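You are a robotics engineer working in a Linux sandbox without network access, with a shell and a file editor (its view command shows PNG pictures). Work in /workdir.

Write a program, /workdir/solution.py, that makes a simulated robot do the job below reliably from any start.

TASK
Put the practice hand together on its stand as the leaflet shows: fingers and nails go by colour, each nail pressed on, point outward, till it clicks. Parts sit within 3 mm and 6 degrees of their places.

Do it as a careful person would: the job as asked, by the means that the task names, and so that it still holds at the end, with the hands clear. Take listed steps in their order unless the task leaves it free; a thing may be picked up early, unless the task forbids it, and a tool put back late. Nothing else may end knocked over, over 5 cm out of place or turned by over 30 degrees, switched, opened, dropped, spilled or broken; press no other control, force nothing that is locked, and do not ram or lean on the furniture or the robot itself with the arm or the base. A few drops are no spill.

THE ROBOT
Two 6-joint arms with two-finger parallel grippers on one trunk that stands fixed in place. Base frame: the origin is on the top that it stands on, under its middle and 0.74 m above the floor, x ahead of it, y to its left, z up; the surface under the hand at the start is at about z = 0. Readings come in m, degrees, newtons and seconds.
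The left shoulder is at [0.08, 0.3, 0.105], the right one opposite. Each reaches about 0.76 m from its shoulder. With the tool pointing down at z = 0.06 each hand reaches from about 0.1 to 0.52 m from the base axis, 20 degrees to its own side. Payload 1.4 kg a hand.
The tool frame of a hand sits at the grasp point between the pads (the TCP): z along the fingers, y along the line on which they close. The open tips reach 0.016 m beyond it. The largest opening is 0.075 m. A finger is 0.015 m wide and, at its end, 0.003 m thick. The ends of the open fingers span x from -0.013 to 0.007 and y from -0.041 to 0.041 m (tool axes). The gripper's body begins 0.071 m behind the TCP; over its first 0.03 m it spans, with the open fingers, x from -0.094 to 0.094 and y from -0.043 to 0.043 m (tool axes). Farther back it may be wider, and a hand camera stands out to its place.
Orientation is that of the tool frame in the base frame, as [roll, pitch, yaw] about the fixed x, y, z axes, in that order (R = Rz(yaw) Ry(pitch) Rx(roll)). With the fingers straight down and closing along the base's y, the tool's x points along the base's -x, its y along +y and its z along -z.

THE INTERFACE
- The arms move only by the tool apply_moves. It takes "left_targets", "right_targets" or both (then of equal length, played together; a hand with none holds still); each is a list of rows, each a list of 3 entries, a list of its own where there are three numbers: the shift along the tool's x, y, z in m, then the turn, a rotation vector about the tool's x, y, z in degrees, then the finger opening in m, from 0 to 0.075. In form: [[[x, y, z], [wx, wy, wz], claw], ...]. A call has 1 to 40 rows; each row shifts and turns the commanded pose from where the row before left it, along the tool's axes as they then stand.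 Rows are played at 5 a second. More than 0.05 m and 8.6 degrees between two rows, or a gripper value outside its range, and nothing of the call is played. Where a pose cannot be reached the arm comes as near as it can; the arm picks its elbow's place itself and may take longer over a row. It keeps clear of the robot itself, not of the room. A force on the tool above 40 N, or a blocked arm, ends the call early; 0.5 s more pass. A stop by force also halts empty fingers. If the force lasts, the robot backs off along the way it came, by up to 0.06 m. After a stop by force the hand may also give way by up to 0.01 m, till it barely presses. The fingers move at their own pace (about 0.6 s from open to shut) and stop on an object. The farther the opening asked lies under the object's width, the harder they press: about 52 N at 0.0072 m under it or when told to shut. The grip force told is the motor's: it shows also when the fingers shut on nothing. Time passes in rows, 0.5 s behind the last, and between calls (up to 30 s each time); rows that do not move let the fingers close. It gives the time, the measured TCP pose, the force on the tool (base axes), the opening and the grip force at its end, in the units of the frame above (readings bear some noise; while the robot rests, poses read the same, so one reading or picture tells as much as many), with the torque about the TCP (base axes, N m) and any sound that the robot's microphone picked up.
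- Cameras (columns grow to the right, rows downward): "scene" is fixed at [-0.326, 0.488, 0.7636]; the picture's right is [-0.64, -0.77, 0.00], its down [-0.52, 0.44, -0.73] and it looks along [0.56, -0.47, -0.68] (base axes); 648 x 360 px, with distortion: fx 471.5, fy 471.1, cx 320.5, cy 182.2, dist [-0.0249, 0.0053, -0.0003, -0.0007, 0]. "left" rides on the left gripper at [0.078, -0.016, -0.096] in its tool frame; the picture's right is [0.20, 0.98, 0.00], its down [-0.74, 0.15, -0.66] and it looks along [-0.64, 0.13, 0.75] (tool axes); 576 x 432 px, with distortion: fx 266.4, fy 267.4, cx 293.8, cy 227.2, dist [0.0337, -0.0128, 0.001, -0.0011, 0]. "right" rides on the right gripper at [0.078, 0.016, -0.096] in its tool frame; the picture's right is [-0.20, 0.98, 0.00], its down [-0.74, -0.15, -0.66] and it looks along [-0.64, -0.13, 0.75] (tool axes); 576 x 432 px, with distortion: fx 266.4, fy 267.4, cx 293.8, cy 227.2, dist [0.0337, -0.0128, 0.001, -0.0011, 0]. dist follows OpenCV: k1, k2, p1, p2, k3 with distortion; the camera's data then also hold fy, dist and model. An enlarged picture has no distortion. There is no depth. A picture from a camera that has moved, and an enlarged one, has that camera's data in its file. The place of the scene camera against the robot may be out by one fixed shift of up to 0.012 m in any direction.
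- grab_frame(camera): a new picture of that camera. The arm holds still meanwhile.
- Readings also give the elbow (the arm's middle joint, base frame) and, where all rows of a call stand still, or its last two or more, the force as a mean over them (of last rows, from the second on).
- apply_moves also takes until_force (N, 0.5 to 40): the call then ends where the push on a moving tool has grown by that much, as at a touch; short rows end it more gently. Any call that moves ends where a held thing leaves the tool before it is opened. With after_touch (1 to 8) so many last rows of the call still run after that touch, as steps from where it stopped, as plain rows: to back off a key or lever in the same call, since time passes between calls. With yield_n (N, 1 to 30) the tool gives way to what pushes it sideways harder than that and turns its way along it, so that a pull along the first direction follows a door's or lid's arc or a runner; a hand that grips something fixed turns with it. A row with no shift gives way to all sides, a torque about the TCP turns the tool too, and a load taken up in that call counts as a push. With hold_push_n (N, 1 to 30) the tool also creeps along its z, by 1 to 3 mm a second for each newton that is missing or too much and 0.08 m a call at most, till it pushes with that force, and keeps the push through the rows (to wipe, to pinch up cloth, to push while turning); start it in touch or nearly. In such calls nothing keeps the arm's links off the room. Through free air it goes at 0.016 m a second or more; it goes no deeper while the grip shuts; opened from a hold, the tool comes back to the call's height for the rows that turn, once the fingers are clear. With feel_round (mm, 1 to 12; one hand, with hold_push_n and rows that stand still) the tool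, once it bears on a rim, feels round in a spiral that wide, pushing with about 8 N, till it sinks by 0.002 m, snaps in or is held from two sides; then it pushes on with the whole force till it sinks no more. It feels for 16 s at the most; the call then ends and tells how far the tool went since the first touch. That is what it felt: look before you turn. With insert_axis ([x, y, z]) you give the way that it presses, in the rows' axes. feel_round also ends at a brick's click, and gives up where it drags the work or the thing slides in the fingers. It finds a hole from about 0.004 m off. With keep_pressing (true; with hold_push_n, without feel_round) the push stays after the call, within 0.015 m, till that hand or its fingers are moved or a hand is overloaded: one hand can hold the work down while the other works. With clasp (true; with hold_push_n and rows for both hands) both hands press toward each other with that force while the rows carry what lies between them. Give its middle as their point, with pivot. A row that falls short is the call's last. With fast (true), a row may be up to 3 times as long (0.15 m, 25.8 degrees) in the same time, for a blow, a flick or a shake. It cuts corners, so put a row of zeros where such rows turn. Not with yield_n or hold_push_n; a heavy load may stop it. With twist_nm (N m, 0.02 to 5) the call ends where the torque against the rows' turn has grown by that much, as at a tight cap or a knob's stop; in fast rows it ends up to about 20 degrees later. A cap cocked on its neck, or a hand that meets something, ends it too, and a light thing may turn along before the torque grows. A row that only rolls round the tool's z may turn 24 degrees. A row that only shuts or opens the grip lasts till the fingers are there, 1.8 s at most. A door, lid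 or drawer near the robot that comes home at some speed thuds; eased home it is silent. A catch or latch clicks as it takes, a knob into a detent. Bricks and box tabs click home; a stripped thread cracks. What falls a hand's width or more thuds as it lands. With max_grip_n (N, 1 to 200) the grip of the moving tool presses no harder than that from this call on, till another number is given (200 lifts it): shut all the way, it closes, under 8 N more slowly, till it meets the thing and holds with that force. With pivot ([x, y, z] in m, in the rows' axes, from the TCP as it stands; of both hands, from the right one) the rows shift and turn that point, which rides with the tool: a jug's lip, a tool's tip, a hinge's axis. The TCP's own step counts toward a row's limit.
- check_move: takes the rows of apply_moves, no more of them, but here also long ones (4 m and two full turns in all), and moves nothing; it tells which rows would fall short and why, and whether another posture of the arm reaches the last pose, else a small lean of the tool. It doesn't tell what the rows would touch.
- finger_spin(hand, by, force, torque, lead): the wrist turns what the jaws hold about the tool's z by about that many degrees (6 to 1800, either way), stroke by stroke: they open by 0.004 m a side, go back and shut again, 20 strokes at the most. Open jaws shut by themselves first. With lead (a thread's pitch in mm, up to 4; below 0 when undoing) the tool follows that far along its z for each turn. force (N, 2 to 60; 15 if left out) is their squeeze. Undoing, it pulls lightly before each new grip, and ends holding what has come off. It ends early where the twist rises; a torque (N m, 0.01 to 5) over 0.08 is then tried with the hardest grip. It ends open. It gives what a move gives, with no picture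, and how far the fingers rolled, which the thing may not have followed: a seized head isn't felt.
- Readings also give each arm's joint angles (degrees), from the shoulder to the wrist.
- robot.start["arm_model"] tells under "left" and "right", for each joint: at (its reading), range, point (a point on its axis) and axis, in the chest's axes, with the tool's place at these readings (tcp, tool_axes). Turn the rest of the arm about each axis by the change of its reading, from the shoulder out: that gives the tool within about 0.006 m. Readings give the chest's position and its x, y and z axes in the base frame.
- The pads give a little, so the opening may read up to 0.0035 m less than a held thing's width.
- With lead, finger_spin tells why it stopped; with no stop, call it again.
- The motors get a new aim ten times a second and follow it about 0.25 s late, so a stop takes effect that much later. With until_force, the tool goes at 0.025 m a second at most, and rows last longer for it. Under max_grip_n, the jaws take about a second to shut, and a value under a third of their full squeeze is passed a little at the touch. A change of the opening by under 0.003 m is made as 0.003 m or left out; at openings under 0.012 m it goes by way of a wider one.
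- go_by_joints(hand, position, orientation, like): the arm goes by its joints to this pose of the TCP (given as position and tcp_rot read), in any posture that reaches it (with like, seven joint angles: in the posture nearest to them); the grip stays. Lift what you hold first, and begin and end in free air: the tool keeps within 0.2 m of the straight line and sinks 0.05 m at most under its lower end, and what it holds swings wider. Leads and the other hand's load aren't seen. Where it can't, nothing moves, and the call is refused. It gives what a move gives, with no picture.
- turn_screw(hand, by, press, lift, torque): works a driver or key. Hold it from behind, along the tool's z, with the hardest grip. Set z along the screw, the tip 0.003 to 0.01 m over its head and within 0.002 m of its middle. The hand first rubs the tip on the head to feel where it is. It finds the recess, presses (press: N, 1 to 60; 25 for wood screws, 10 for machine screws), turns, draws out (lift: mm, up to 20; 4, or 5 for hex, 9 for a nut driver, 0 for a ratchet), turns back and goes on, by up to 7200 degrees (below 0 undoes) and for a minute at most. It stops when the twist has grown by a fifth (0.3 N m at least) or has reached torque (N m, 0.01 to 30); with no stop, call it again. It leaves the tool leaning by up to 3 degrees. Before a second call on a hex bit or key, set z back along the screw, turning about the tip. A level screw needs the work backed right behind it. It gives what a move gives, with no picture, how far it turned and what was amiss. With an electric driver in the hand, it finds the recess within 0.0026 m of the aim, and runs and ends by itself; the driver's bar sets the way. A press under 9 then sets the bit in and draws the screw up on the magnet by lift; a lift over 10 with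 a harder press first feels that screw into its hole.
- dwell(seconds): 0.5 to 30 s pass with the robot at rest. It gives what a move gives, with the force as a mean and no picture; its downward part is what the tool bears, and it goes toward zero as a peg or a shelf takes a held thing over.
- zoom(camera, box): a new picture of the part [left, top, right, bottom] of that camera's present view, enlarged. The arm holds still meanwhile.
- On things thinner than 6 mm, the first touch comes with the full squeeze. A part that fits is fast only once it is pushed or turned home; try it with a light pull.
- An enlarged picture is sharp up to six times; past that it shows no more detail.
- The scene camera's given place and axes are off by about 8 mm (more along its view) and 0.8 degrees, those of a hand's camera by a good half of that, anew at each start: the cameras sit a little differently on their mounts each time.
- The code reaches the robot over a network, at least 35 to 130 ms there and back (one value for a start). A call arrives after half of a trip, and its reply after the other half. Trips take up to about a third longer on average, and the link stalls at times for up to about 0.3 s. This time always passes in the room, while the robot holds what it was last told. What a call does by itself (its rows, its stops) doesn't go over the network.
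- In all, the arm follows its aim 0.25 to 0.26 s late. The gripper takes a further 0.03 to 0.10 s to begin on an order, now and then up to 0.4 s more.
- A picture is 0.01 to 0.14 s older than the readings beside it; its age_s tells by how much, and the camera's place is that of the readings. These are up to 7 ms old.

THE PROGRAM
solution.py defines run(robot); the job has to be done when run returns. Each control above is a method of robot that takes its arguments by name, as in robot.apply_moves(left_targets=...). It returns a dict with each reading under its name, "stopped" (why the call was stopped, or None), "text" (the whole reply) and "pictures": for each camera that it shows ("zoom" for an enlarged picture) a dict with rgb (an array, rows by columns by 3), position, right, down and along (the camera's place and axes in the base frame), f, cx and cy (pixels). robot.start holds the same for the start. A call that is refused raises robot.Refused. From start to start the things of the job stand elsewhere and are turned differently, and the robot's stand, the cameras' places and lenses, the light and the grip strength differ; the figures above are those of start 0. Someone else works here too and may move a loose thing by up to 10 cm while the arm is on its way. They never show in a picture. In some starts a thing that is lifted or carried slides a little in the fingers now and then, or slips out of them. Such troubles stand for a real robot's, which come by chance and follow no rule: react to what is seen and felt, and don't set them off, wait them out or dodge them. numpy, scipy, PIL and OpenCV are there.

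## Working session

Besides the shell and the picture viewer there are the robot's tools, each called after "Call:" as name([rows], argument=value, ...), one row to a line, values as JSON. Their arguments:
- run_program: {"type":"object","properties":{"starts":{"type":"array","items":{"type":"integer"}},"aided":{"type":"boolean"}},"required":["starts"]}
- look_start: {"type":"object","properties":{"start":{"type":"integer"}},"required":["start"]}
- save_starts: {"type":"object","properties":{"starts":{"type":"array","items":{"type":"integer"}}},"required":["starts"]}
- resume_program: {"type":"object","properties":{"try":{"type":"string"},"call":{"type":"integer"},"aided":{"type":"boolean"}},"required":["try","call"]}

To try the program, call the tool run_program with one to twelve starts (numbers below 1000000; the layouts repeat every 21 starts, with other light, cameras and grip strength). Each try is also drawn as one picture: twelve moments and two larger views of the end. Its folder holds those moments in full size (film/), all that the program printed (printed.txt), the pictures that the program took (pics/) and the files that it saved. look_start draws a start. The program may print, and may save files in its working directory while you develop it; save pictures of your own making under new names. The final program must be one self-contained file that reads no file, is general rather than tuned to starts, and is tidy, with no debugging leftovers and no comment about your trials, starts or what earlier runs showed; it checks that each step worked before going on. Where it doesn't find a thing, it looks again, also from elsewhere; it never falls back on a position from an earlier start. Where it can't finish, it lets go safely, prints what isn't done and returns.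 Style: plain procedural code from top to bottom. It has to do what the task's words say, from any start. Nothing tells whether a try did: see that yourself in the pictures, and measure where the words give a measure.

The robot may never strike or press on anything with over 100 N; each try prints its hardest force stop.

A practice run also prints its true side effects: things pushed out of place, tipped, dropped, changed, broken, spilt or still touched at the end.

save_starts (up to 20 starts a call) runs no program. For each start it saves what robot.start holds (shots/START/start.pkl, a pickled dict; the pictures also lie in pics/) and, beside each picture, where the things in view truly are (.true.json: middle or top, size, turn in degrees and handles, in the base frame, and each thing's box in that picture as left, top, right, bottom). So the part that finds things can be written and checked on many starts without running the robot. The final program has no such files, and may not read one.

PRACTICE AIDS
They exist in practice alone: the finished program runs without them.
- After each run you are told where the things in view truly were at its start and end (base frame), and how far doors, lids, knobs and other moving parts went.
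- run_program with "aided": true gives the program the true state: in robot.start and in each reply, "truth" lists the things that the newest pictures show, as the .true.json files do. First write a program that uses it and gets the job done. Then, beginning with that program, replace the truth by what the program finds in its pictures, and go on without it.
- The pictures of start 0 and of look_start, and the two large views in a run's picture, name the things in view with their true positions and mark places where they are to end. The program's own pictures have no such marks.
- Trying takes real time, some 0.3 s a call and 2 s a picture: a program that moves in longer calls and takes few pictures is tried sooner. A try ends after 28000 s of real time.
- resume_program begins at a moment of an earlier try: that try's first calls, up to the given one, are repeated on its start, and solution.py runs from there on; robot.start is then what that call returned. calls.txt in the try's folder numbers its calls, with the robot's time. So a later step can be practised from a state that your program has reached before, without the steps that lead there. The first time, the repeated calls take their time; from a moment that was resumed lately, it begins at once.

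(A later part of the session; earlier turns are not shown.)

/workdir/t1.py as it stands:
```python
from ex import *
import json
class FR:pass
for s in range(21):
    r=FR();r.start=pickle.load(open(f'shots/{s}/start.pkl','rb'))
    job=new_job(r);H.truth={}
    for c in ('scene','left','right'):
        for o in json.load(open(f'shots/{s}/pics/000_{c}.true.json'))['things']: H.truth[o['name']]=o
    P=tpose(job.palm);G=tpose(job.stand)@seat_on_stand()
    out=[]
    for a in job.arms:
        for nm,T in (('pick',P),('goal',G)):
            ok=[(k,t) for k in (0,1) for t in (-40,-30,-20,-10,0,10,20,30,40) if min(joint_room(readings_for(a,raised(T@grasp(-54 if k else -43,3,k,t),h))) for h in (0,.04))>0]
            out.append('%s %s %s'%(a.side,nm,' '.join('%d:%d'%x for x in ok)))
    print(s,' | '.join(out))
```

```bash
cd /workdir && ls && wc -l src/*.py hx.py ex.py t1.py && cat src/00*.py src/10_geometry.py src/20_shapes.py
```

```text
__pycache__
ba1.py
build.py
cal1.py
cal2.py
col1.py
core.py
dev.py
ex.py
g1.py
g2.py
hx.py
kin.py
lab.py
ls2.py
ls_truth.py
m_fing.py
m_nail.py
m_nail2.py
m_palm.py
m_palm2.py
m_stand.py
mont.py
pics
r_fing.py
refine.py
runs
shots
solution.py
src
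src_old1
start0
sv1.py
t1.py
v
  123 src/10_geometry.py
  159 src/20_shapes.py
   90 src/30_arm.py
  113 src/40_filter.py
  245 src/50_seeing.py
  135 src/60_moving.py
  151 src/70_room.py
   43 src/90_job.py
   79 hx.py
   66 ex.py
   15 t1.py
 1219 total
"""Put the practice hand together on its stand: palm, then fingers, then nails.

Poses are 4x4 matrices in metres. One Kalman filter holds the arms' joint errors, the
cameras' mounts and the poses of all things; every picture of a known shape refines it.
"""
from types import SimpleNamespace as Record

import cv2
import numpy as np
from scipy.interpolate import PchipInterpolator
from scipy.ndimage import grey_dilation
from scipy.spatial import ConvexHull
from scipy.spatial.transform import Rotation

MM = 0.001
DEG = np.pi / 180
X, Y, Z = 0, 1, 2


# ---------------------------------------------------------------- geometry

def shift(x=0.0, y=0.0, z=0.0):
    x, y, z = np.broadcast_arrays(x, y, z)
    pose = np.tile(np.eye(4), x.shape + (1, 1))
    pose[..., :3, 3] = np.stack([x, y, z], -1)
    return pose


def spin(axis, angle):
    angle = np.asarray(angle, float)
    pose = np.tile(np.eye(4), angle.shape + (1, 1))
    a, b = (axis + 1) % 3, (axis + 2) % 3
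    pose[..., a, a] = pose[..., b, b] = np.cos(angle)
    pose[..., b, a] = np.sin(angle)
    pose[..., a, b] = -pose[..., b, a]
    return pose


def frame(axes, origin):
    pose = np.eye(4)
    pose[:3, :3], pose[:3, 3] = axes, origin
    return pose


def inverse(pose):
    return np.linalg.inv(pose)


def carry(pose, points):
    """Points (n x 3) seen from the frame that the pose, or each of many poses, is given in."""
    return np.asarray(points, float) @ np.swapaxes(pose[..., :3, :3], -1, -2) + pose[..., None, :3, 3]


def nudged(pose, step):
    """The pose shifted and turned about its own origin by a six-vector in the outer axes."""
    step = np.asarray(step, float)
    turn = Rotation.from_rotvec(step[..., 3:].reshape(-1, 3)).as_matrix().reshape(step.shape[:-1] + (3, 3))
    result = pose + np.zeros(step.shape[:-1] + (4, 4))
    result[..., :3, :3] = turn @ pose[..., :3, :3]
    result[..., :3, 3] += step[..., :3]
    return result


def step_between(start, end):
    """The six-vector that nudges start into end."""
    turn = end[..., :3, :3] @ np.swapaxes(start[..., :3, :3], -1, -2)
    turn = Rotation.from_matrix(turn.reshape(-1, 3, 3)).as_rotvec().reshape(turn.shape[:-2] + (3,))
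    return np.concatenate([end[..., :3, 3] - start[..., :3, 3], turn], -1)


def raised(pose, height):
    return shift(z=height) @ pose


def heading(pose):
    """How far the pose's y axis is turned from the base's y axis, seen from above."""
    return np.arctan2(-pose[..., 0, 1], pose[..., 1, 1])


def length(vectors):
    return np.linalg.norm(vectors, axis=-1)


def unit(vectors):
    return vectors / np.maximum(length(vectors), 1e-12)[..., None]


def combinations(*ranges):
    return [values.ravel() for values in np.meshgrid(*ranges, indexing="ij")]


def ring(x, y, z, radius, count=20):
    angles = np.arange(count) * 2 * np.pi / count
    return np.c_[x + radius * np.cos(angles), y + radius * np.sin(angles), np.full(count, z)]


def box(xs, ys, zs):
    return np.stack(combinations(xs, ys, zs), -1).astype(float)


def prism(corners, bottom, top):
    return np.array([(x, y, z) for x, y in np.asarray(corners)[:, :2] for z in (bottom, top)], float)


def solid(corners):
    """The faces of the convex hull of corners in mm, as rows of outward normal and offset in m."""
    return np.unique(ConvexHull(np.asarray(corners) * MM).equations.round(6), axis=0)


def gap_to(faces, points):
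    """About how far points lie outside a solid; below zero inside it."""
    return (points @ faces[:, :3].T + faces[:, 3]).max(-1)


def hides(faces, eye, points, margin):
    """Whether a solid, grown by margin, lies between the eye and each point."""
    start = faces[:, :3] @ eye + faces[:, 3] - margin
    slope = (points - eye) @ faces[:, :3].T
    reach = -start / np.where(np.abs(slope) < 1e-12, 1e-12, slope)
    enters = np.where(slope < 0, reach, 0).max(-1)
    leaves = np.where(slope >= 0, reach, np.inf).min(-1)
    return (enters < leaves) & (enters < 1)


# ---------------------------------------------------------------- shapes
# Sizes in this section are in mm. A shape has solids, for sight lines and clearance, and
# marks: convex outlines that show in a picture as a step of a known tone.

COLOURS = ("red", "yellow", "green", "blue", "purple")
TONES = {"red": (2, -1, -1), "yellow": (1, 1, -2), "green": (-3, 2, 1), "blue": (-1, 0, 1),
         "purple": (1, -2, 1), "skin": (3, -1, -2), "dark": (-1, -1, -1), "bright": (1, 1, 1)}

PLATE_TOP = 12
PIN_TOP = 29
PIN_MIDDLE = (8.5, -40.0)
HOLES = (-19.05, 19.05)
PALM_TOP = 20.8
DOTS = {"red": (-33.07, -1.42, 20.0), "yellow": (-26.41, 42.43, 19.75), "green": (-8.05, 47.83, 21.5),
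        "blue": (9.97, 45.11, 21.55), "purple": (26.10, 35.71, 20.15)}
SOCKETS = {"red": (-45.2, 4.97, 62.2), "yellow": (-31.77, 55.55, 22.2), "green": (-9.13, 61.6, 4.5),
           "blue": (13.03, 58.64, -12.8), "purple": (33.43, 47.48, -32.0)}
SLOT_PLACES = {"red": 45.6, "yellow": 65.5, "green": 74.9, "blue": 67.9, "purple": 51.5}
FINGER_WIDTHS = {"red": 17.6, "yellow": 17.1, "green": 17.2, "blue": 17.1, "purple": 16.0}
BED_TOP = 9
TAB_MIDDLE = -3.5
TAB_DEPTH = 5.8
NAIL_WIDTH = 15.4


def mark(corners, tone, count, noise=0.1, keep=None):
    return Record(corners=np.asarray(corners, float) * MM, tone=unit(np.array(TONES[tone], float)),
                  count=count, noise=noise * MM, keep=keep)


def shape(solids, marks):
    parts = [np.asarray(part, float) * MM for part in solids]
    corners = np.vstack(parts)
    size = length(np.ptp(corners, axis=0))
    filled = np.vstack([start + share * (part - start) for part in parts for start in part[::max(len(part) // 6, 1)]
                        for share in (0.25, 0.5, 0.75, 1)])
    filled = filled[np.argsort(filled[:, Z], kind="stable")]
    spaced = np.unique(np.round(filled / (size / 9)), axis=0, return_index=True)[1]
    return Record(solids=[solid(part) for part in solids], parts=parts, marks=marks,
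                  corners=corners[ConvexHull(corners).vertices], points=filled[spaced])


def stand_shape():
    rim = np.vstack([ring(x, y, 0, 20) for x in (-87.5, 87.5) for y in (-106.5, 106.5)])
    plate = prism(rim, 0, PLATE_TOP - 0.5)
    x, y = PIN_MIDDLE
    pins = [box((x - 3.5, x + 3.5), (y + at - 3.5, y + at + 3.5), (PLATE_TOP, PIN_TOP - 2)) for at in HOLES]
    heads = [np.vstack([ring(x, y + at, PIN_TOP, 2.6), ring(x, y + at, PIN_TOP - 1.5, 4)]) for at in HOLES]
    return shape([plate] + pins, [mark(plate, "dark", 120, 0.5)] + [mark(head, "bright", 16, 0.3) for head in heads])


def holder_shape():
    plate = box((-110, 110), (-22, 22), (0, 5))
    posts = [box((x - 4.5, x + 4.5), (-11, 4), (5, 20)) for x in range(-88, 89, 44)]
    return shape([plate] + posts, [mark(plate, "bright", 80, 0.6)])


def leaflet_shape():
    """A card folded like a tent, with its print toward -y."""
    return shape([[(x, y, z) for x in (-210, 210) for y, z in ((-96.5, 0), (96.5, 0), (-3, 265), (3, 265))]], [])


def trunk_shape():
    return shape([prism(ring(0, 0, 0, 24), 0, 900), prism(ring(0, 0, 0, 46), 0, 60)], [])


def palm_shape():
    wrist = box((-22.3, 22.3), (-74.5, -30), (0, 18))
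    back = prism([(23, -33), (33, -21), (41, 46), (32, 57), (10, 67), (-14, 68), (-39, 58), (-40, 22), (-23, -33)], 0, 18)
    heel = prism([(-23, -33), (-57, 4), (-51, 14), (-40, 22), (0, 0)], 0, 18)
    dots = [mark(ring(*DOTS[colour], 4.06), colour, 16) for colour in COLOURS]
    holes = [mark(ring(0, y, PALM_TOP, 4.68), "dark", 16, 0.2) for y in HOLES]
    return shape([wrist, back, heel], dots + holes)


def finger_section(y, width, top, insets):
    levels = (0, 0.08, 0.25, 0.5, 0.7, 0.85, 0.95, 1)
    return [(side * (width / 2 - inset), y, level * top) for level, inset in zip(levels, insets) for side in (-1, 1)]


def finger_shape(colour):
    """The origin lies under the ball's middle, with y toward the tip."""
    slot = SLOT_PLACES[colour]
    levels = ((0, 3.5), (2, 5.5), (5, 6), (8, 6.25), (10, 6.35), (11.9, 6.15), (13.9, 5.3), (15.2, 3.2), (15.9, 0.5))
    ball = np.vstack([ring(0, 0, z, radius, 24) for z, radius in levels])
    neck = box((-4.1, 4.1), (4, 16), (0, 12))
    rounded, flat = (2.5, 1, 0.2, 0, 0.45, 1.8, 3.3, 4.5), (2.2, 1.4, 0.55, 0, 0, 0, 0, 1.9)
    body = finger_section(16, FINGER_WIDTHS[colour], 16.3, rounded) + finger_section(slot - 10.5, 16.7, 16.3, rounded)
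    nose = ((-10.5, 16), (3, 16.2), (7, 14.9), (9.5, 12.3), (11.3, 4.8))
    tip = [corner for y, width in nose for corner in finger_section(slot + y, width, BED_TOP, flat)]
    return shape([ball, neck, body, tip], [
        mark(ball, colour, 32, 0.15, lambda at: at[:, Y] < 3.5 * MM),
        mark(box((-2, 2), (slot - 4.72, slot + 4.72), (BED_TOP,)), "dark", 28),
        mark(body, "skin", 40, 0.25, lambda at: np.abs(at[:, Y] / MM - (slot + 5.5) / 2) < (slot - 30) / 2),
        mark(tip, "skin", 40, 0.15, lambda at: at[:, Y] > (slot - 9) * MM)])


def nail_shell(steps, arcs):
    """Points on a nail's shell. The origin is the middle of its rim, with y toward the point."""
    stations = (0, 0.04, 0.12, 0.3, 0.55, 0.75, 0.9, 1)
    half_widths = (2.32, 5.04, 6.94, 7.65, 7.67, 7.01, 5.47, 2.65)
    heights = (2.7, 4.91, 5.96, 6.37, 6.06, 5.73, 4.97, 2.97)
    along = (1 - np.cos(np.linspace(0, np.pi, steps)))[:, None] / 2
    around = np.linspace(-np.pi / 2, np.pi / 2, arcs)
    x = PchipInterpolator(stations, half_widths)(along) * np.sin(around)
    z = PchipInterpolator(stations, heights)(along) * np.abs(np.cos(around)) ** 0.65
    return np.stack(np.broadcast_arrays(x, 27.7 * (along - 0.5), z), -1).reshape(-1, 3)


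def nail_shape(colour):
    tab = box((-1.5, 1.5), (TAB_MIDDLE - 4.2, TAB_MIDDLE + 4.2), (-TAB_DEPTH, 0))
    return shape([nail_shell(7, 5), tab], [mark(nail_shell(19, 13), colour, 72, 0.12)])


def seat_on_stand():
    return shift(PIN_MIDDLE[X] * MM, PIN_MIDDLE[Y] * MM, PLATE_TOP * MM)


def seat_on_palm(colour):
    x, y, angle = SOCKETS[colour]
    return shift(x * MM, y * MM) @ spin(Z, angle * DEG)


def seat_on_finger(colour):
    return shift(0, (SLOT_PLACES[colour] - TAB_MIDDLE) * MM, BED_TOP * MM)


# A jaw's outline in the tool frame, as x, distance from its inner face, and z: down the outer
# edge on the camera's side, round the tip, and back up the slanted edge.
JAW_OUTLINE = np.array([(7.77, 15.38, -34), (7.48, 10.52, -22), (7.24, 7.13, -13.25), (6.93, 5.52, -3),
                        (7.07, 2.33, 13.96), (6, 0, 14.47), (-5.2, -0.19, 13.74), (-26.9, 0.54, -11),
                        (-48.35, 2.11, -35)])
JAW_SLICES = ((14.3, -5, 2.3), (-3, -20, 5.5), (-13, -29, 7.2), (-34, -48, 15.4), (-71, -80, 24))
JAW_FRONT = 7.2
TIP = np.array([0, 0, 15.5]) * MM
WIDE_OPEN = 0.075
HOUSING = box((-94, 6), (-43, 43), (-130, -71))
GRIPPER_POINTS = np.vstack([box(np.linspace(-94, 6, 7), np.linspace(-45, 45, 7), (-71,)),
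                            box((-94, -69, -44, -19, 6), (-45, -22, 0, 22, 45), (-105,)),
                            box((30, 55), (-20, 0, 20), (-110,)), box((72, 94), (-38, -19, 0, 19, 38), (-74,)),
                            box((110,), (-38, -19, 0, 19, 38), (-92, -115))]) * MM


def jaw_solids(opening):
    """The gripper's housing, and each jaw as a stack of wedges."""
    return [solid(HOUSING)] + [solid([(x, side * (opening / 2 / MM + y), z) for z, back, thick in pair
                                      for x in (back, JAW_FRONT) for y in (0, thick)])
                               for side in (-1, 1) for pair in zip(JAW_SLICES, JAW_SLICES[1:])]


def jaw_points(opening):
    """Points round both jaws, closest together at their ends."""
    depths, backs, thicknesses = np.array(JAW_SLICES[::-1], float).T
    levels = ((TIP[Z] / MM, 4), (11.5, 2), (7, 3), (2, 2), (-4, 3), (-12, 2), (-22, 3), (-34, 2), (-52, 3))
    points = [(x, side * (opening / 2 / MM + y), z) for z, count in levels
              for x in np.linspace(np.interp(z, depths, backs), JAW_FRONT, count)
              for y in (0, np.interp(z, depths, thicknesses)) for side in (-1, 1)]
    return np.array(points) * MMcat: 'src/00*.py': No such file or directory
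```

```bash
cd /workdir && cat src/30_arm.py src/40_filter.py
```

```text
# ---------------------------------------------------------------- arm model

UPPER_ARM = 0.264
FOREARM = (0.245, 0.06)
WRIST = 0.074
SHOULDER_OUT = 0.02
FLANGE = spin(Y, np.pi / 2) @ shift(0.044, 0, 0.1663)
JOINT_LOW = np.array([-140, -30, 24, -83, -80, -112]) * DEG
JOINT_HIGH = np.array([140, 105, 130, 83, 80, 112]) * DEG
JOINT_RESERVE = 4 * DEG
LOOKOUT = np.array([0, -10, 70, 80, 0, 0]) * DEG
LINK_RADIUS = 0.055
STIFFNESS = np.array([80, 80, 80, 10, 10, 10])
# Link masses in kg, the joints' give in radians per N m, and their usual errors and friction bands.
MASSES = (1.47, 0.98, 0.47, 0.40, 0.5)
GIVE = np.array([0, 0.16, 0.08, 0.7, 0.4, 0]) * DEG
BIAS_SPREAD = np.array([0.8, 1.4, 1.4, 1.6, 1.5, 2.5]) * DEG
USUAL_BIAS = np.array([0, -1.3, 0.5, -0.6, 0, 0]) * DEG
SLACK_SPREAD = np.array([0.08, 0.04, 0.05, 0.1, 0.1, 0.25]) * DEG
FRICTION_BAND = np.array([0.22, 0.45, 0.28, 0.2, 0.35, 0.35]) * DEG
BASE_PLAY = 0.14 * DEG


def links(base, q):
    """The frames of shoulder, elbow, wrist, neck and tool at joint angles q (... x 6)."""
    q = np.moveaxis(np.asarray(q), -1, 0)
    shoulder = shift(*base) @ spin(Z, q[0]) @ shift(SHOULDER_OUT) @ spin(Y, q[1])
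    elbow = shoulder @ shift(z=UPPER_ARM) @ spin(Y, q[2] - np.pi / 2)
    wrist = elbow @ shift(FOREARM[0], 0, FOREARM[1]) @ spin(Y, q[3])
    neck = wrist @ shift(WRIST) @ spin(Z, -q[4])
    return shoulder, elbow, wrist, neck, neck @ spin(X, q[5]) @ FLANGE


def joints_for(base, tool):
    """Joint angles that put the tool at a pose, or at each of many; NaN where it is too far."""
    neck = tool @ inverse(FLANGE)
    out = neck[..., :3, 3] - base
    swing = np.arctan2(out[..., Y], out[..., X])
    axes = spin(Z, -swing) @ neck
    pitch = np.arctan2(-axes[..., 2, 0], axes[..., 0, 0])
    pitch = np.where(pitch < -np.pi / 2, pitch + 2 * np.pi, pitch)
    radius = length(out[..., :2]) - SHOULDER_OUT - WRIST * np.cos(pitch)
    height = out[..., Z] + WRIST * np.sin(pitch)
    forearm = np.hypot(*FOREARM)
    cosine = (radius ** 2 + height ** 2 - UPPER_ARM ** 2 - forearm ** 2) / (2 * UPPER_ARM * forearm)
    bend = np.where(np.abs(cosine) < 1, np.arccos(np.clip(cosine, -1, 1)), np.nan)
    lean = np.arctan2(radius, height) - np.arctan2(forearm * np.sin(bend), UPPER_ARM + forearm * np.cos(bend))
    elbow = bend + np.arctan2(FOREARM[1], FOREARM[0])
    return np.stack([swing, lean, elbow, pitch + np.pi / 2 - lean - elbow,
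                     np.arcsin(np.clip(-axes[..., 1, 0], -1, 1)),
                     np.arctan2(-axes[..., 1, 2], axes[..., 1, 1])], -1)


def joint_room(q):
    """How far the tightest joint is from its limit; below zero beyond it."""
    return np.nan_to_num(np.minimum(q - JOINT_LOW, JOINT_HIGH - q).min(-1), nan=-1.0)


def droop(base, q):
    """How far each joint gives under the arm's own weight."""
    shoulder, elbow, wrist, neck, tool = links(base, q)
    places = [pose[..., :3, 3] for pose in (shoulder, elbow, wrist, neck)]
    middles = [(places[0] + places[1]) / 2, (places[1] + places[2]) / 2, 0.2 * places[2] + 0.8 * places[3],
               places[3] + 0.01 * tool[..., :3, Z], places[3] + 0.08 * tool[..., :3, Z]]
    axes = [shoulder[..., :3, Y]] * 3 + [-neck[..., :3, Z]]
    torques = np.zeros(np.shape(q))
    for joint, (place, axis) in enumerate(zip(places, axes)):
        lever = sum(mass * (middle - place) for mass, middle in zip(MASSES[joint:], middles[joint:]))
        torques[..., joint + 1] = (np.cross(lever, (0, 0, -9.81)) * axis).sum(-1)
    return torques * GIVE


def joint_errors(arm, q, errors=None):
    """True minus read joint angles. An arm's errors are its six biases, six slacks and its base's play."""
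    errors = arm.errors if errors is None else errors
    total = errors[..., :6] + errors[..., 6:12] + droop(arm.base, q)
    total[..., 0] += errors[..., 12] * arm.play
    return total


def tool_pose(arm, errors=None):
    return links(arm.base, arm.q + joint_errors(arm, arm.q, errors))[-1]


def readings_for(arm, tool):
    """What the joints have to read for the tool truly to be at a pose."""
    q = joints_for(arm.base, tool)
    return q - joint_errors(arm, q)


# ---------------------------------------------------------------- what is known, and how well

def claim_slots(job, spreads):
    """Make room in the filter for more unknowns."""
    first = len(job.covariance)
    job.covariance = np.pad(job.covariance, (0, len(spreads)))
    slots = np.arange(first, first + len(spreads))
    job.covariance[slots, slots] = np.square(spreads)
    return slots


def new_body(job, name, kind, form=None, colour=None):
    """Something with a pose: in the base frame, or in the tool frame while a hand has it."""
    body = Record(name=name, kind=kind, shape=form, colour=colour, pose=None, hand=None, seated=False,
                  slots=claim_slots(job, np.zeros(6)))
    job.bodies.append(body)
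    return body


def spread(x, y, z, about_x, about_y, about_z):
    """Standard deviations of a pose, given in mm and degrees."""
    return np.array([x * MM, y * MM, z * MM, about_x * DEG, about_y * DEG, about_z * DEG])


def assume(job, body, pose, spreads, hand=None):
    """Forget what was known of a body's pose and begin anew from a guess."""
    body.pose, body.hand = pose, hand
    job.covariance[body.slots, :] = job.covariance[:, body.slots] = 0
    job.covariance[body.slots, body.slots] = np.square(spreads)


def loosen(job, body, spreads):
    job.covariance[body.slots, body.slots] += np.square(spreads)


def place_of(body, changes=None):
    """A body's pose in the base frame, if need be for each row of changes to the unknowns."""
    pose = body.pose if changes is None else nudged(body.pose, changes[..., body.slots])
    if body.hand is None:
        return pose
    errors = None if changes is None else body.hand.errors + changes[..., body.hand.slots]
    return tool_pose(body.hand, errors) @ pose


def slopes_of(job, pose_for):
    """A pose that depends on the unknowns, and its slopes by them (6 x unknowns)."""
    poses = pose_for(np.vstack([np.zeros(len(job.covariance)), 1e-6 * np.eye(len(job.covariance))]))
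    return poses[0], step_between(poses[0], poses[1:]).T / 1e-6


def rebase(job, body, pose_for, spreads, hand=None):
    """Give a body a pose that follows from other unknowns, keeping the ties between them."""
    pose, slopes = slopes_of(job, pose_for)
    ties = slopes @ job.covariance
    job.covariance[body.slots, :] = ties
    job.covariance[:, body.slots] = ties.T
    job.covariance[np.ix_(body.slots, body.slots)] = ties @ slopes.T + np.diag(np.square(spreads))
    body.pose, body.hand = pose, hand


def attach(job, body, arm, spreads):
    rebase(job, body, lambda changes: inverse(place_of(arm.jaws, changes)) @ place_of(body, changes), spreads, arm)
    arm.load = body


def detach(job, arm, spreads):
    body, arm.load = arm.load, None
    rebase(job, body, lambda changes: place_of(body, changes), spreads)


def sighting(job, camera, body):
    """A body's expected pose before a camera, with its slopes and covariance."""
    pose, slopes = slopes_of(job, lambda changes: inverse(place_of(camera, changes)) @ place_of(body, changes))
    return pose, slopes, slopes @ job.covariance @ slopes.T + 1e-12 * np.eye(6)


def apply_changes(job, changes):
    for arm in job.arms:
        arm.errors = arm.errors + changes[arm.slots]
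    for body in job.bodies:
        if body.pose is not None:
            body.pose = nudged(body.pose, changes[body.slots])


def learn(job, camera, body, seen, information):
    """Take in a body's pose before a camera, known with this information matrix."""
    total = np.zeros(len(job.covariance))
    for _ in range(3):
        expected, slopes, prior = sighting(job, camera, body)
        gain = job.covariance @ slopes.T @ np.linalg.solve(np.eye(6) + information @ prior, information)
        changes = gain @ (step_between(expected, seen) + slopes @ total) - total
        apply_changes(job, changes)
        total += changes
    job.covariance -= gain @ slopes @ job.covariance
    job.covariance = (job.covariance + job.covariance.T) / 2


def note_joints(job, arm, path):
    """Follow an arm along read joint angles; what was learnt of its slack fades as it moves."""
    path = np.vstack([arm.q, path])
    for turn in np.diff(path[:, 0]):
        arm.play = np.clip(arm.play - turn / BASE_PLAY, -1, 1)
    moved = np.maximum(np.abs(path - arm.q).max(0) - 0.06 * DEG, 0)
    kept = np.exp(-moved / (4 * DEG) - moved.sum() / (60 * DEG))
    slots = arm.slots[6:12]
    arm.errors[6:12] *= kept
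    job.covariance[slots, :] *= kept[:, None]
    job.covariance[:, slots] *= kept
    job.covariance[slots, slots] += (1 - kept ** 2) * SLACK_SPREAD ** 2
    job.covariance[arm.slots[:6], arm.slots[:6]] += (0.015 * DEG) ** 2 * moved.sum()
    arm.q = path[-1]
```

```bash
cd /workdir && cat src/50_seeing.py
```

```text
# ---------------------------------------------------------------- pictures

def picture_pose(picture):
    left, _, right = np.linalg.svd(np.array([picture["right"], picture["down"], picture["along"]]).T)
    return frame(left @ right, picture["position"])


def take_view(job, camera, window=None):
    """An undistorted picture of a window of a camera's view, or of all of it."""
    window = [0, 0, *camera.size] if window is None else window
    reply = listen(job, job.robot.zoom(camera=camera.name, box=[int(round(edge)) for edge in window]))
    picture = reply["pictures"]["zoom"]
    if camera.hand:
        read = picture_pose(picture) @ inverse(camera.nominal)
        note_joints(job, camera.hand, joints_for(camera.hand.base, read))
    image = cv2.GaussianBlur(picture["rgb"].astype(np.float32) / 255, (0, 0), 0.7)
    return Record(camera=camera, image=image, focal=picture["f"], centre=np.array([picture["cx"], picture["cy"]]),
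                  size=np.array(image.shape[1::-1]), pose=place_of(camera))


def project(lens, points):
    """Pixels of points that are given in the frame of a camera or view."""
    return points[..., :2] / np.maximum(points[..., 2:], 1e-3) * lens.focal + lens.centre


def pixels_of(view, points):
    return project(view, carry(inverse(view.pose), points))


def within(lens, pixels, border=2):
    return ((pixels > border) & (pixels < lens.size - 1 - border)).all(-1)


def view_of(job, camera, points, margin):
    """A picture enlarged on points in the base frame, with a margin in m round them."""
    seen = carry(inverse(place_of(camera)), points)
    pixels = np.clip(project(camera, seen), 0, camera.size)
    low, high = pixels.min(0), pixels.max(0)
    border = margin * camera.focal / max(seen[:, Z].mean(), 0.05)
    half = camera.size / 2 * np.clip(((high - low + 2 * border) / camera.size).max(), 1 / 6, 1)
    middle = np.clip((low + high) / 2, half, camera.size - half)
    return take_view(job, camera, [*(middle - half), *(middle + half)])


def sample(image, pixels):
    """An image's values at any array of pixel places."""
    flat = pixels.reshape(-1, 2).astype(np.float32)
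    padded = np.pad(flat, ((0, -len(flat) % 1024), (0, 0))).reshape(-1, 1024, 2)
    values = cv2.remap(image, padded, None, cv2.INTER_LINEAR, borderMode=cv2.BORDER_REPLICATE)
    return values.reshape((-1,) + image.shape[2:])[:len(flat)].reshape(pixels.shape[:-1] + image.shape[2:])


def solids_of(body):
    return jaw_solids(body.hand.opening) if body.kind == "jaws" else body.shape.solids


def in_sight(job, eye, points, ignored=(), margin=0.4 * MM):
    """Whether no known thing lies between an eye and each point, all in the base frame."""
    clear = np.ones(len(points), bool)
    for body in job.bodies:
        if body.kind == "camera" or body.pose is None or any(body is other for other in ignored):
            continue
        back = inverse(place_of(body))
        local_eye, local = carry(back, [eye])[0], carry(back, points)
        short = local + unit(local_eye - local) * (1.2 * MM + 3 * margin)
        for faces in solids_of(body):
            clear &= ~hides(faces, local_eye, short, margin)
    return clear


# ---------------------------------------------------------------- fitting shapes to pictures

def hull_outline(view, pose, part):
    """Evenly spaced points round a mark's outline, in the body's frame, and their outward normals."""
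    pixels = project(view, carry(pose, part.corners))
    order = cv2.convexHull(pixels.astype(np.float32), returnPoints=False)[:, 0]
    following = np.roll(order, -1)
    sides = pixels[following] - pixels[order]
    ends = np.cumsum(length(sides))
    places = (np.arange(part.count) + 0.5) / part.count * ends[-1]
    side = np.searchsorted(ends, places)
    share = 1 - (ends[side] - places) / np.maximum(length(sides[side]), 1e-9)
    depths = carry(pose, part.corners)[:, Z]
    near, far = depths[order[side]], depths[following[side]]
    share = (share * near / (share * near + (1 - share) * far))[:, None]
    points = part.corners[order[side]] * (1 - share) + part.corners[following[side]] * share
    kept = part.keep(points) if part.keep else np.ones(len(points), bool)
    return points[kept], unit(sides[side][kept, ::-1] * (1, -1))


def jaw_outline(view, pose, arm):
    counts = (5, 4, 4, 8, 2, 4, 7, 7)
    points, ahead = [], []
    for side in (-1, 1):
        corners = JAW_OUTLINE * MM * (1, side, 1) + (0, side * arm.opening / 2, 0)
        face_shows = arm.opening > 0.03 and arm.opening / 2 - side * arm.camera.nominal[Y, 3] > 0.012
        for start, end, count in zip(corners, corners[1:], counts if face_shows else counts[:5]):
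            points += [start + (end - start) * (k + 0.5) / count for k in range(count)]
            ahead += [unit(end - start) * 0.1 * MM] * count
    points = np.array(points)
    along = unit(project(view, carry(pose, points + ahead)) - project(view, carry(pose, points)))
    return points, along[:, ::-1] * (1, -1)


def outline(job, view, body, pose):
    """The points of a body's marks that should show in a view, with normal, tone and noise of each."""
    if body.kind == "jaws":
        points, normals = jaw_outline(view, pose, body.hand)
        tones, noise = np.zeros((len(points), 3)), np.full(len(points), 0.15 * MM)
        shows = np.ones(len(points), bool)
    else:
        parts = [hull_outline(view, pose, part) for part in body.shape.marks]
        counts = [len(part[0]) for part in parts]
        points, normals = (np.vstack(column) for column in zip(*parts))
        tones = np.repeat([part.tone for part in body.shape.marks], counts, 0)
        noise = np.repeat([part.noise for part in body.shape.marks], counts)
        eye = inverse(pose)[:3, 3]
        shows = in_sight(job, view.pose[:3, 3], carry(view.pose @ pose, points), [body])
        for faces in body.shape.solids:
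            shows &= ~hides(faces, eye, points + unit(eye - points) * MM, -0.5 * MM)
    seen = carry(pose, points)
    shows &= within(view, project(view, seen), 4) & (seen[:, Z] > 0.03)
    return Record(points=points[shows], normals=normals[shows], tones=tones[shows], noise=noise[shows])


def find_edges(view, pixels, line, reach):
    """For each outline point, how far along its normal the best fitting edge lies, and its strength."""
    stride = max(0.5, reach.max() / 24)
    offsets = np.arange(-reach.max() - 2 * stride, reach.max() + 2.5 * stride, stride)
    across = pixels[:, None] + offsets[:, None] * line.normals[:, None]
    along = line.normals[:, None, ::-1] * (1, -1)
    profiles = sum(sample(view.image, across + side * along) for side in (-1.5, 0, 1.5)) / 3
    inner, outer, offsets = profiles[:, :-4], profiles[:, 4:], offsets[2:-2]
    ratio = np.log((inner + 0.04) / (outer + 0.04))
    match = (unit(ratio) * line.tones[:, None]).sum(-1)
    match = np.where(line.tones.any(-1)[:, None], np.clip(3 * match - 0.2, 0, 1), 1)
    strength = length(np.sqrt(inner + 0.02) - np.sqrt(outer + 0.02)) * match
    favoured = strength * np.exp(-0.7 * (offsets / reach[:, None]) ** 2) * (np.abs(offsets) <= reach[:, None])
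    best = np.clip(favoured.argmax(1), 1, len(offsets) - 2)
    before, peak, after = (strength[np.arange(len(best)), best + k] for k in (-1, 0, 1))
    fine = np.clip((before - after) / np.minimum(2 * (before - 2 * peak + after), -1e-6), -1, 1)
    return offsets[best] + stride * fine, peak


def pixel_slopes(view, pose, points):
    """Pixels of a body's points and their slopes by a nudge of its pose (points x 2 x 6)."""
    pixels = project(view, carry(nudged(pose, np.vstack([np.zeros(6), 1e-6 * np.eye(6)])), points))
    return pixels[0], np.moveaxis(pixels[1:] - pixels[0], 0, -1) / 1e-6


def best_offset(view, pixels, line, radius):
    """The shift in the picture, up to a radius, that lays an outline best on edges."""
    stride = max(1.0, radius / 14)
    shifts = np.stack(combinations(*[np.arange(-radius, radius + stride, stride)] * 2), -1)
    image = np.log(cv2.GaussianBlur(view.image, (0, 0), stride) + 0.04)
    places, out = pixels + shifts[:, None], (1 + stride) * line.normals
    ratio = sample(image, places - out) - sample(image, places + out)
    steps = np.where(line.tones.any(-1), (ratio * line.tones).sum(-1), length(ratio))
    score = np.clip(steps, -0.1, 0.4).mean(1) * np.exp(-0.15 * (length(shifts) / radius) ** 2)
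    return shifts[score.argmax()]


def fit_outline(job, view, body, expected, prior, start=None):
    """Fit a body's pose before the camera to the edges in a view, within what was expected."""
    pose, pull = expected if start is None else start, np.linalg.inv(prior)
    line = outline(job, view, body, pose)
    if len(line.points) < 12:
        return None
    if start is None:
        pixels, slopes = pixel_slopes(view, pose, line.points)
        middle = slopes.mean(0)
        scatter = middle @ prior @ middle.T
        offset = best_offset(view, pixels, line, np.clip(3.5 * np.sqrt(np.linalg.eigvalsh(scatter)[-1]), 4, 90))
        pose = nudged(pose, prior @ middle.T @ np.linalg.solve(scatter + np.eye(2), offset))
    for reach in (2.5, 1.6, 1.0, 0.7, 0.5, 0.5):
        line = outline(job, view, body, pose)
        if len(line.points) < 12:
            return None
        scale = view.focal / carry(pose, line.points)[:, Z]
        noise = np.hypot(line.noise * scale, 0.4)
        pixels = project(view, carry(pose, line.points))
        offsets, strength = find_edges(view, pixels, line, np.maximum(reach * MM * scale, 3 * noise))
        targets = pixels + offsets[:, None] * line.normals
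        trust = np.clip((strength - 0.015) / 0.05, 0, 1)
        for _ in range(3):
            pixels, slopes = pixel_slopes(view, pose, line.points)
            slopes = (slopes * line.normals[..., None]).sum(1)
            misses = ((targets - pixels) * line.normals).sum(1)
            weights = trust / (1 + (misses / (noise * 4 * reach)) ** 2) ** 2 / noise ** 2 / 4
            # A blurred edge may lie a little inside or outside the true one, all round alike.
            shared = weights @ slopes / (weights.sum() + (body.kind == "jaws") * 1e9 + 1 / 0.5 ** 2)
            information = (slopes - shared).T @ (weights[:, None] * slopes)
            urge = (slopes - shared).T @ (weights * misses)
            pose = nudged(pose, np.linalg.solve(information + pull, urge - pull @ step_between(expected, pose)))
    away = step_between(expected, pose)
    information = information + 1e-4 * pull
    agree = (trust > 0.25) & (np.abs(misses) < 2.5 * noise)
    return Record(pose=pose, information=information, seen=nudged(pose, np.linalg.solve(information, pull @ away)),
                  surprise=np.sqrt(away @ pull @ away), match=agree.mean(), count=agree.sum())


def observe(job, view, body, least_match=0.55, most_surprise=6.0):
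    """Look for a body in a view where it is expected; if it is there, learn from it."""
    view.pose = place_of(view.camera)
    expected, _, prior = sighting(job, view.camera, body)
    fit = fit_outline(job, view, body, expected, prior)
    if fit is None or fit.match < least_match or fit.surprise > most_surprise:
        return False
    learn(job, view.camera, body, fit.seen, fit.information)
    view.pose = place_of(view.camera)
    return True


def corners_of(body):
    return carry(place_of(body), body.shape.corners)


def doubt_of(job, camera, body):
    """How far off a body may be from where a camera expects it, in m."""
    return np.sqrt(np.trace(sighting(job, camera, body)[2][:2, :2]))


def look_at(job, camera, body, **limits):
    margin = 4 * MM + 2.5 * doubt_of(job, camera, body)
    return observe(job, view_of(job, camera, corners_of(body), margin), body, **limits)


def calibrate_camera(job, arm):
    """Find where a hand's camera sits, from how its own jaws look at three openings."""
    window = np.array([0.26, 0.28, 0.76, 0.78]) * np.tile(arm.camera.size, 2)
    for opening in (0.02, 0.045, WIDE_OPEN):
        set_opening(job, arm, opening)
        view = take_view(job, arm.camera, window)
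        expected, _, prior = sighting(job, arm.camera, arm.jaws)
        line = outline(job, view, arm.jaws, expected)
        span = np.linspace(-1, 1, 25) * np.clip(3 * np.sqrt(np.trace(prior[:3, :3]) / 3), 1.5 * MM, 16 * MM)
        trials = shift(*combinations(span, span, span)) @ expected
        image = cv2.GaussianBlur(np.sqrt(view.image.mean(2)), (0, 0), 2.5)
        pixels = project(view, carry(trials, line.points))
        steps = np.abs(sample(image, pixels + 4 * line.normals) - sample(image, pixels - 4 * line.normals))
        fit = fit_outline(job, view, arm.jaws, expected, prior, trials[np.minimum(steps, 0.15).sum(1).argmax()])
        if fit and fit.match > 0.6 and fit.surprise < 6:
            learn(job, arm.camera, arm.jaws, fit.seen, fit.information)
```

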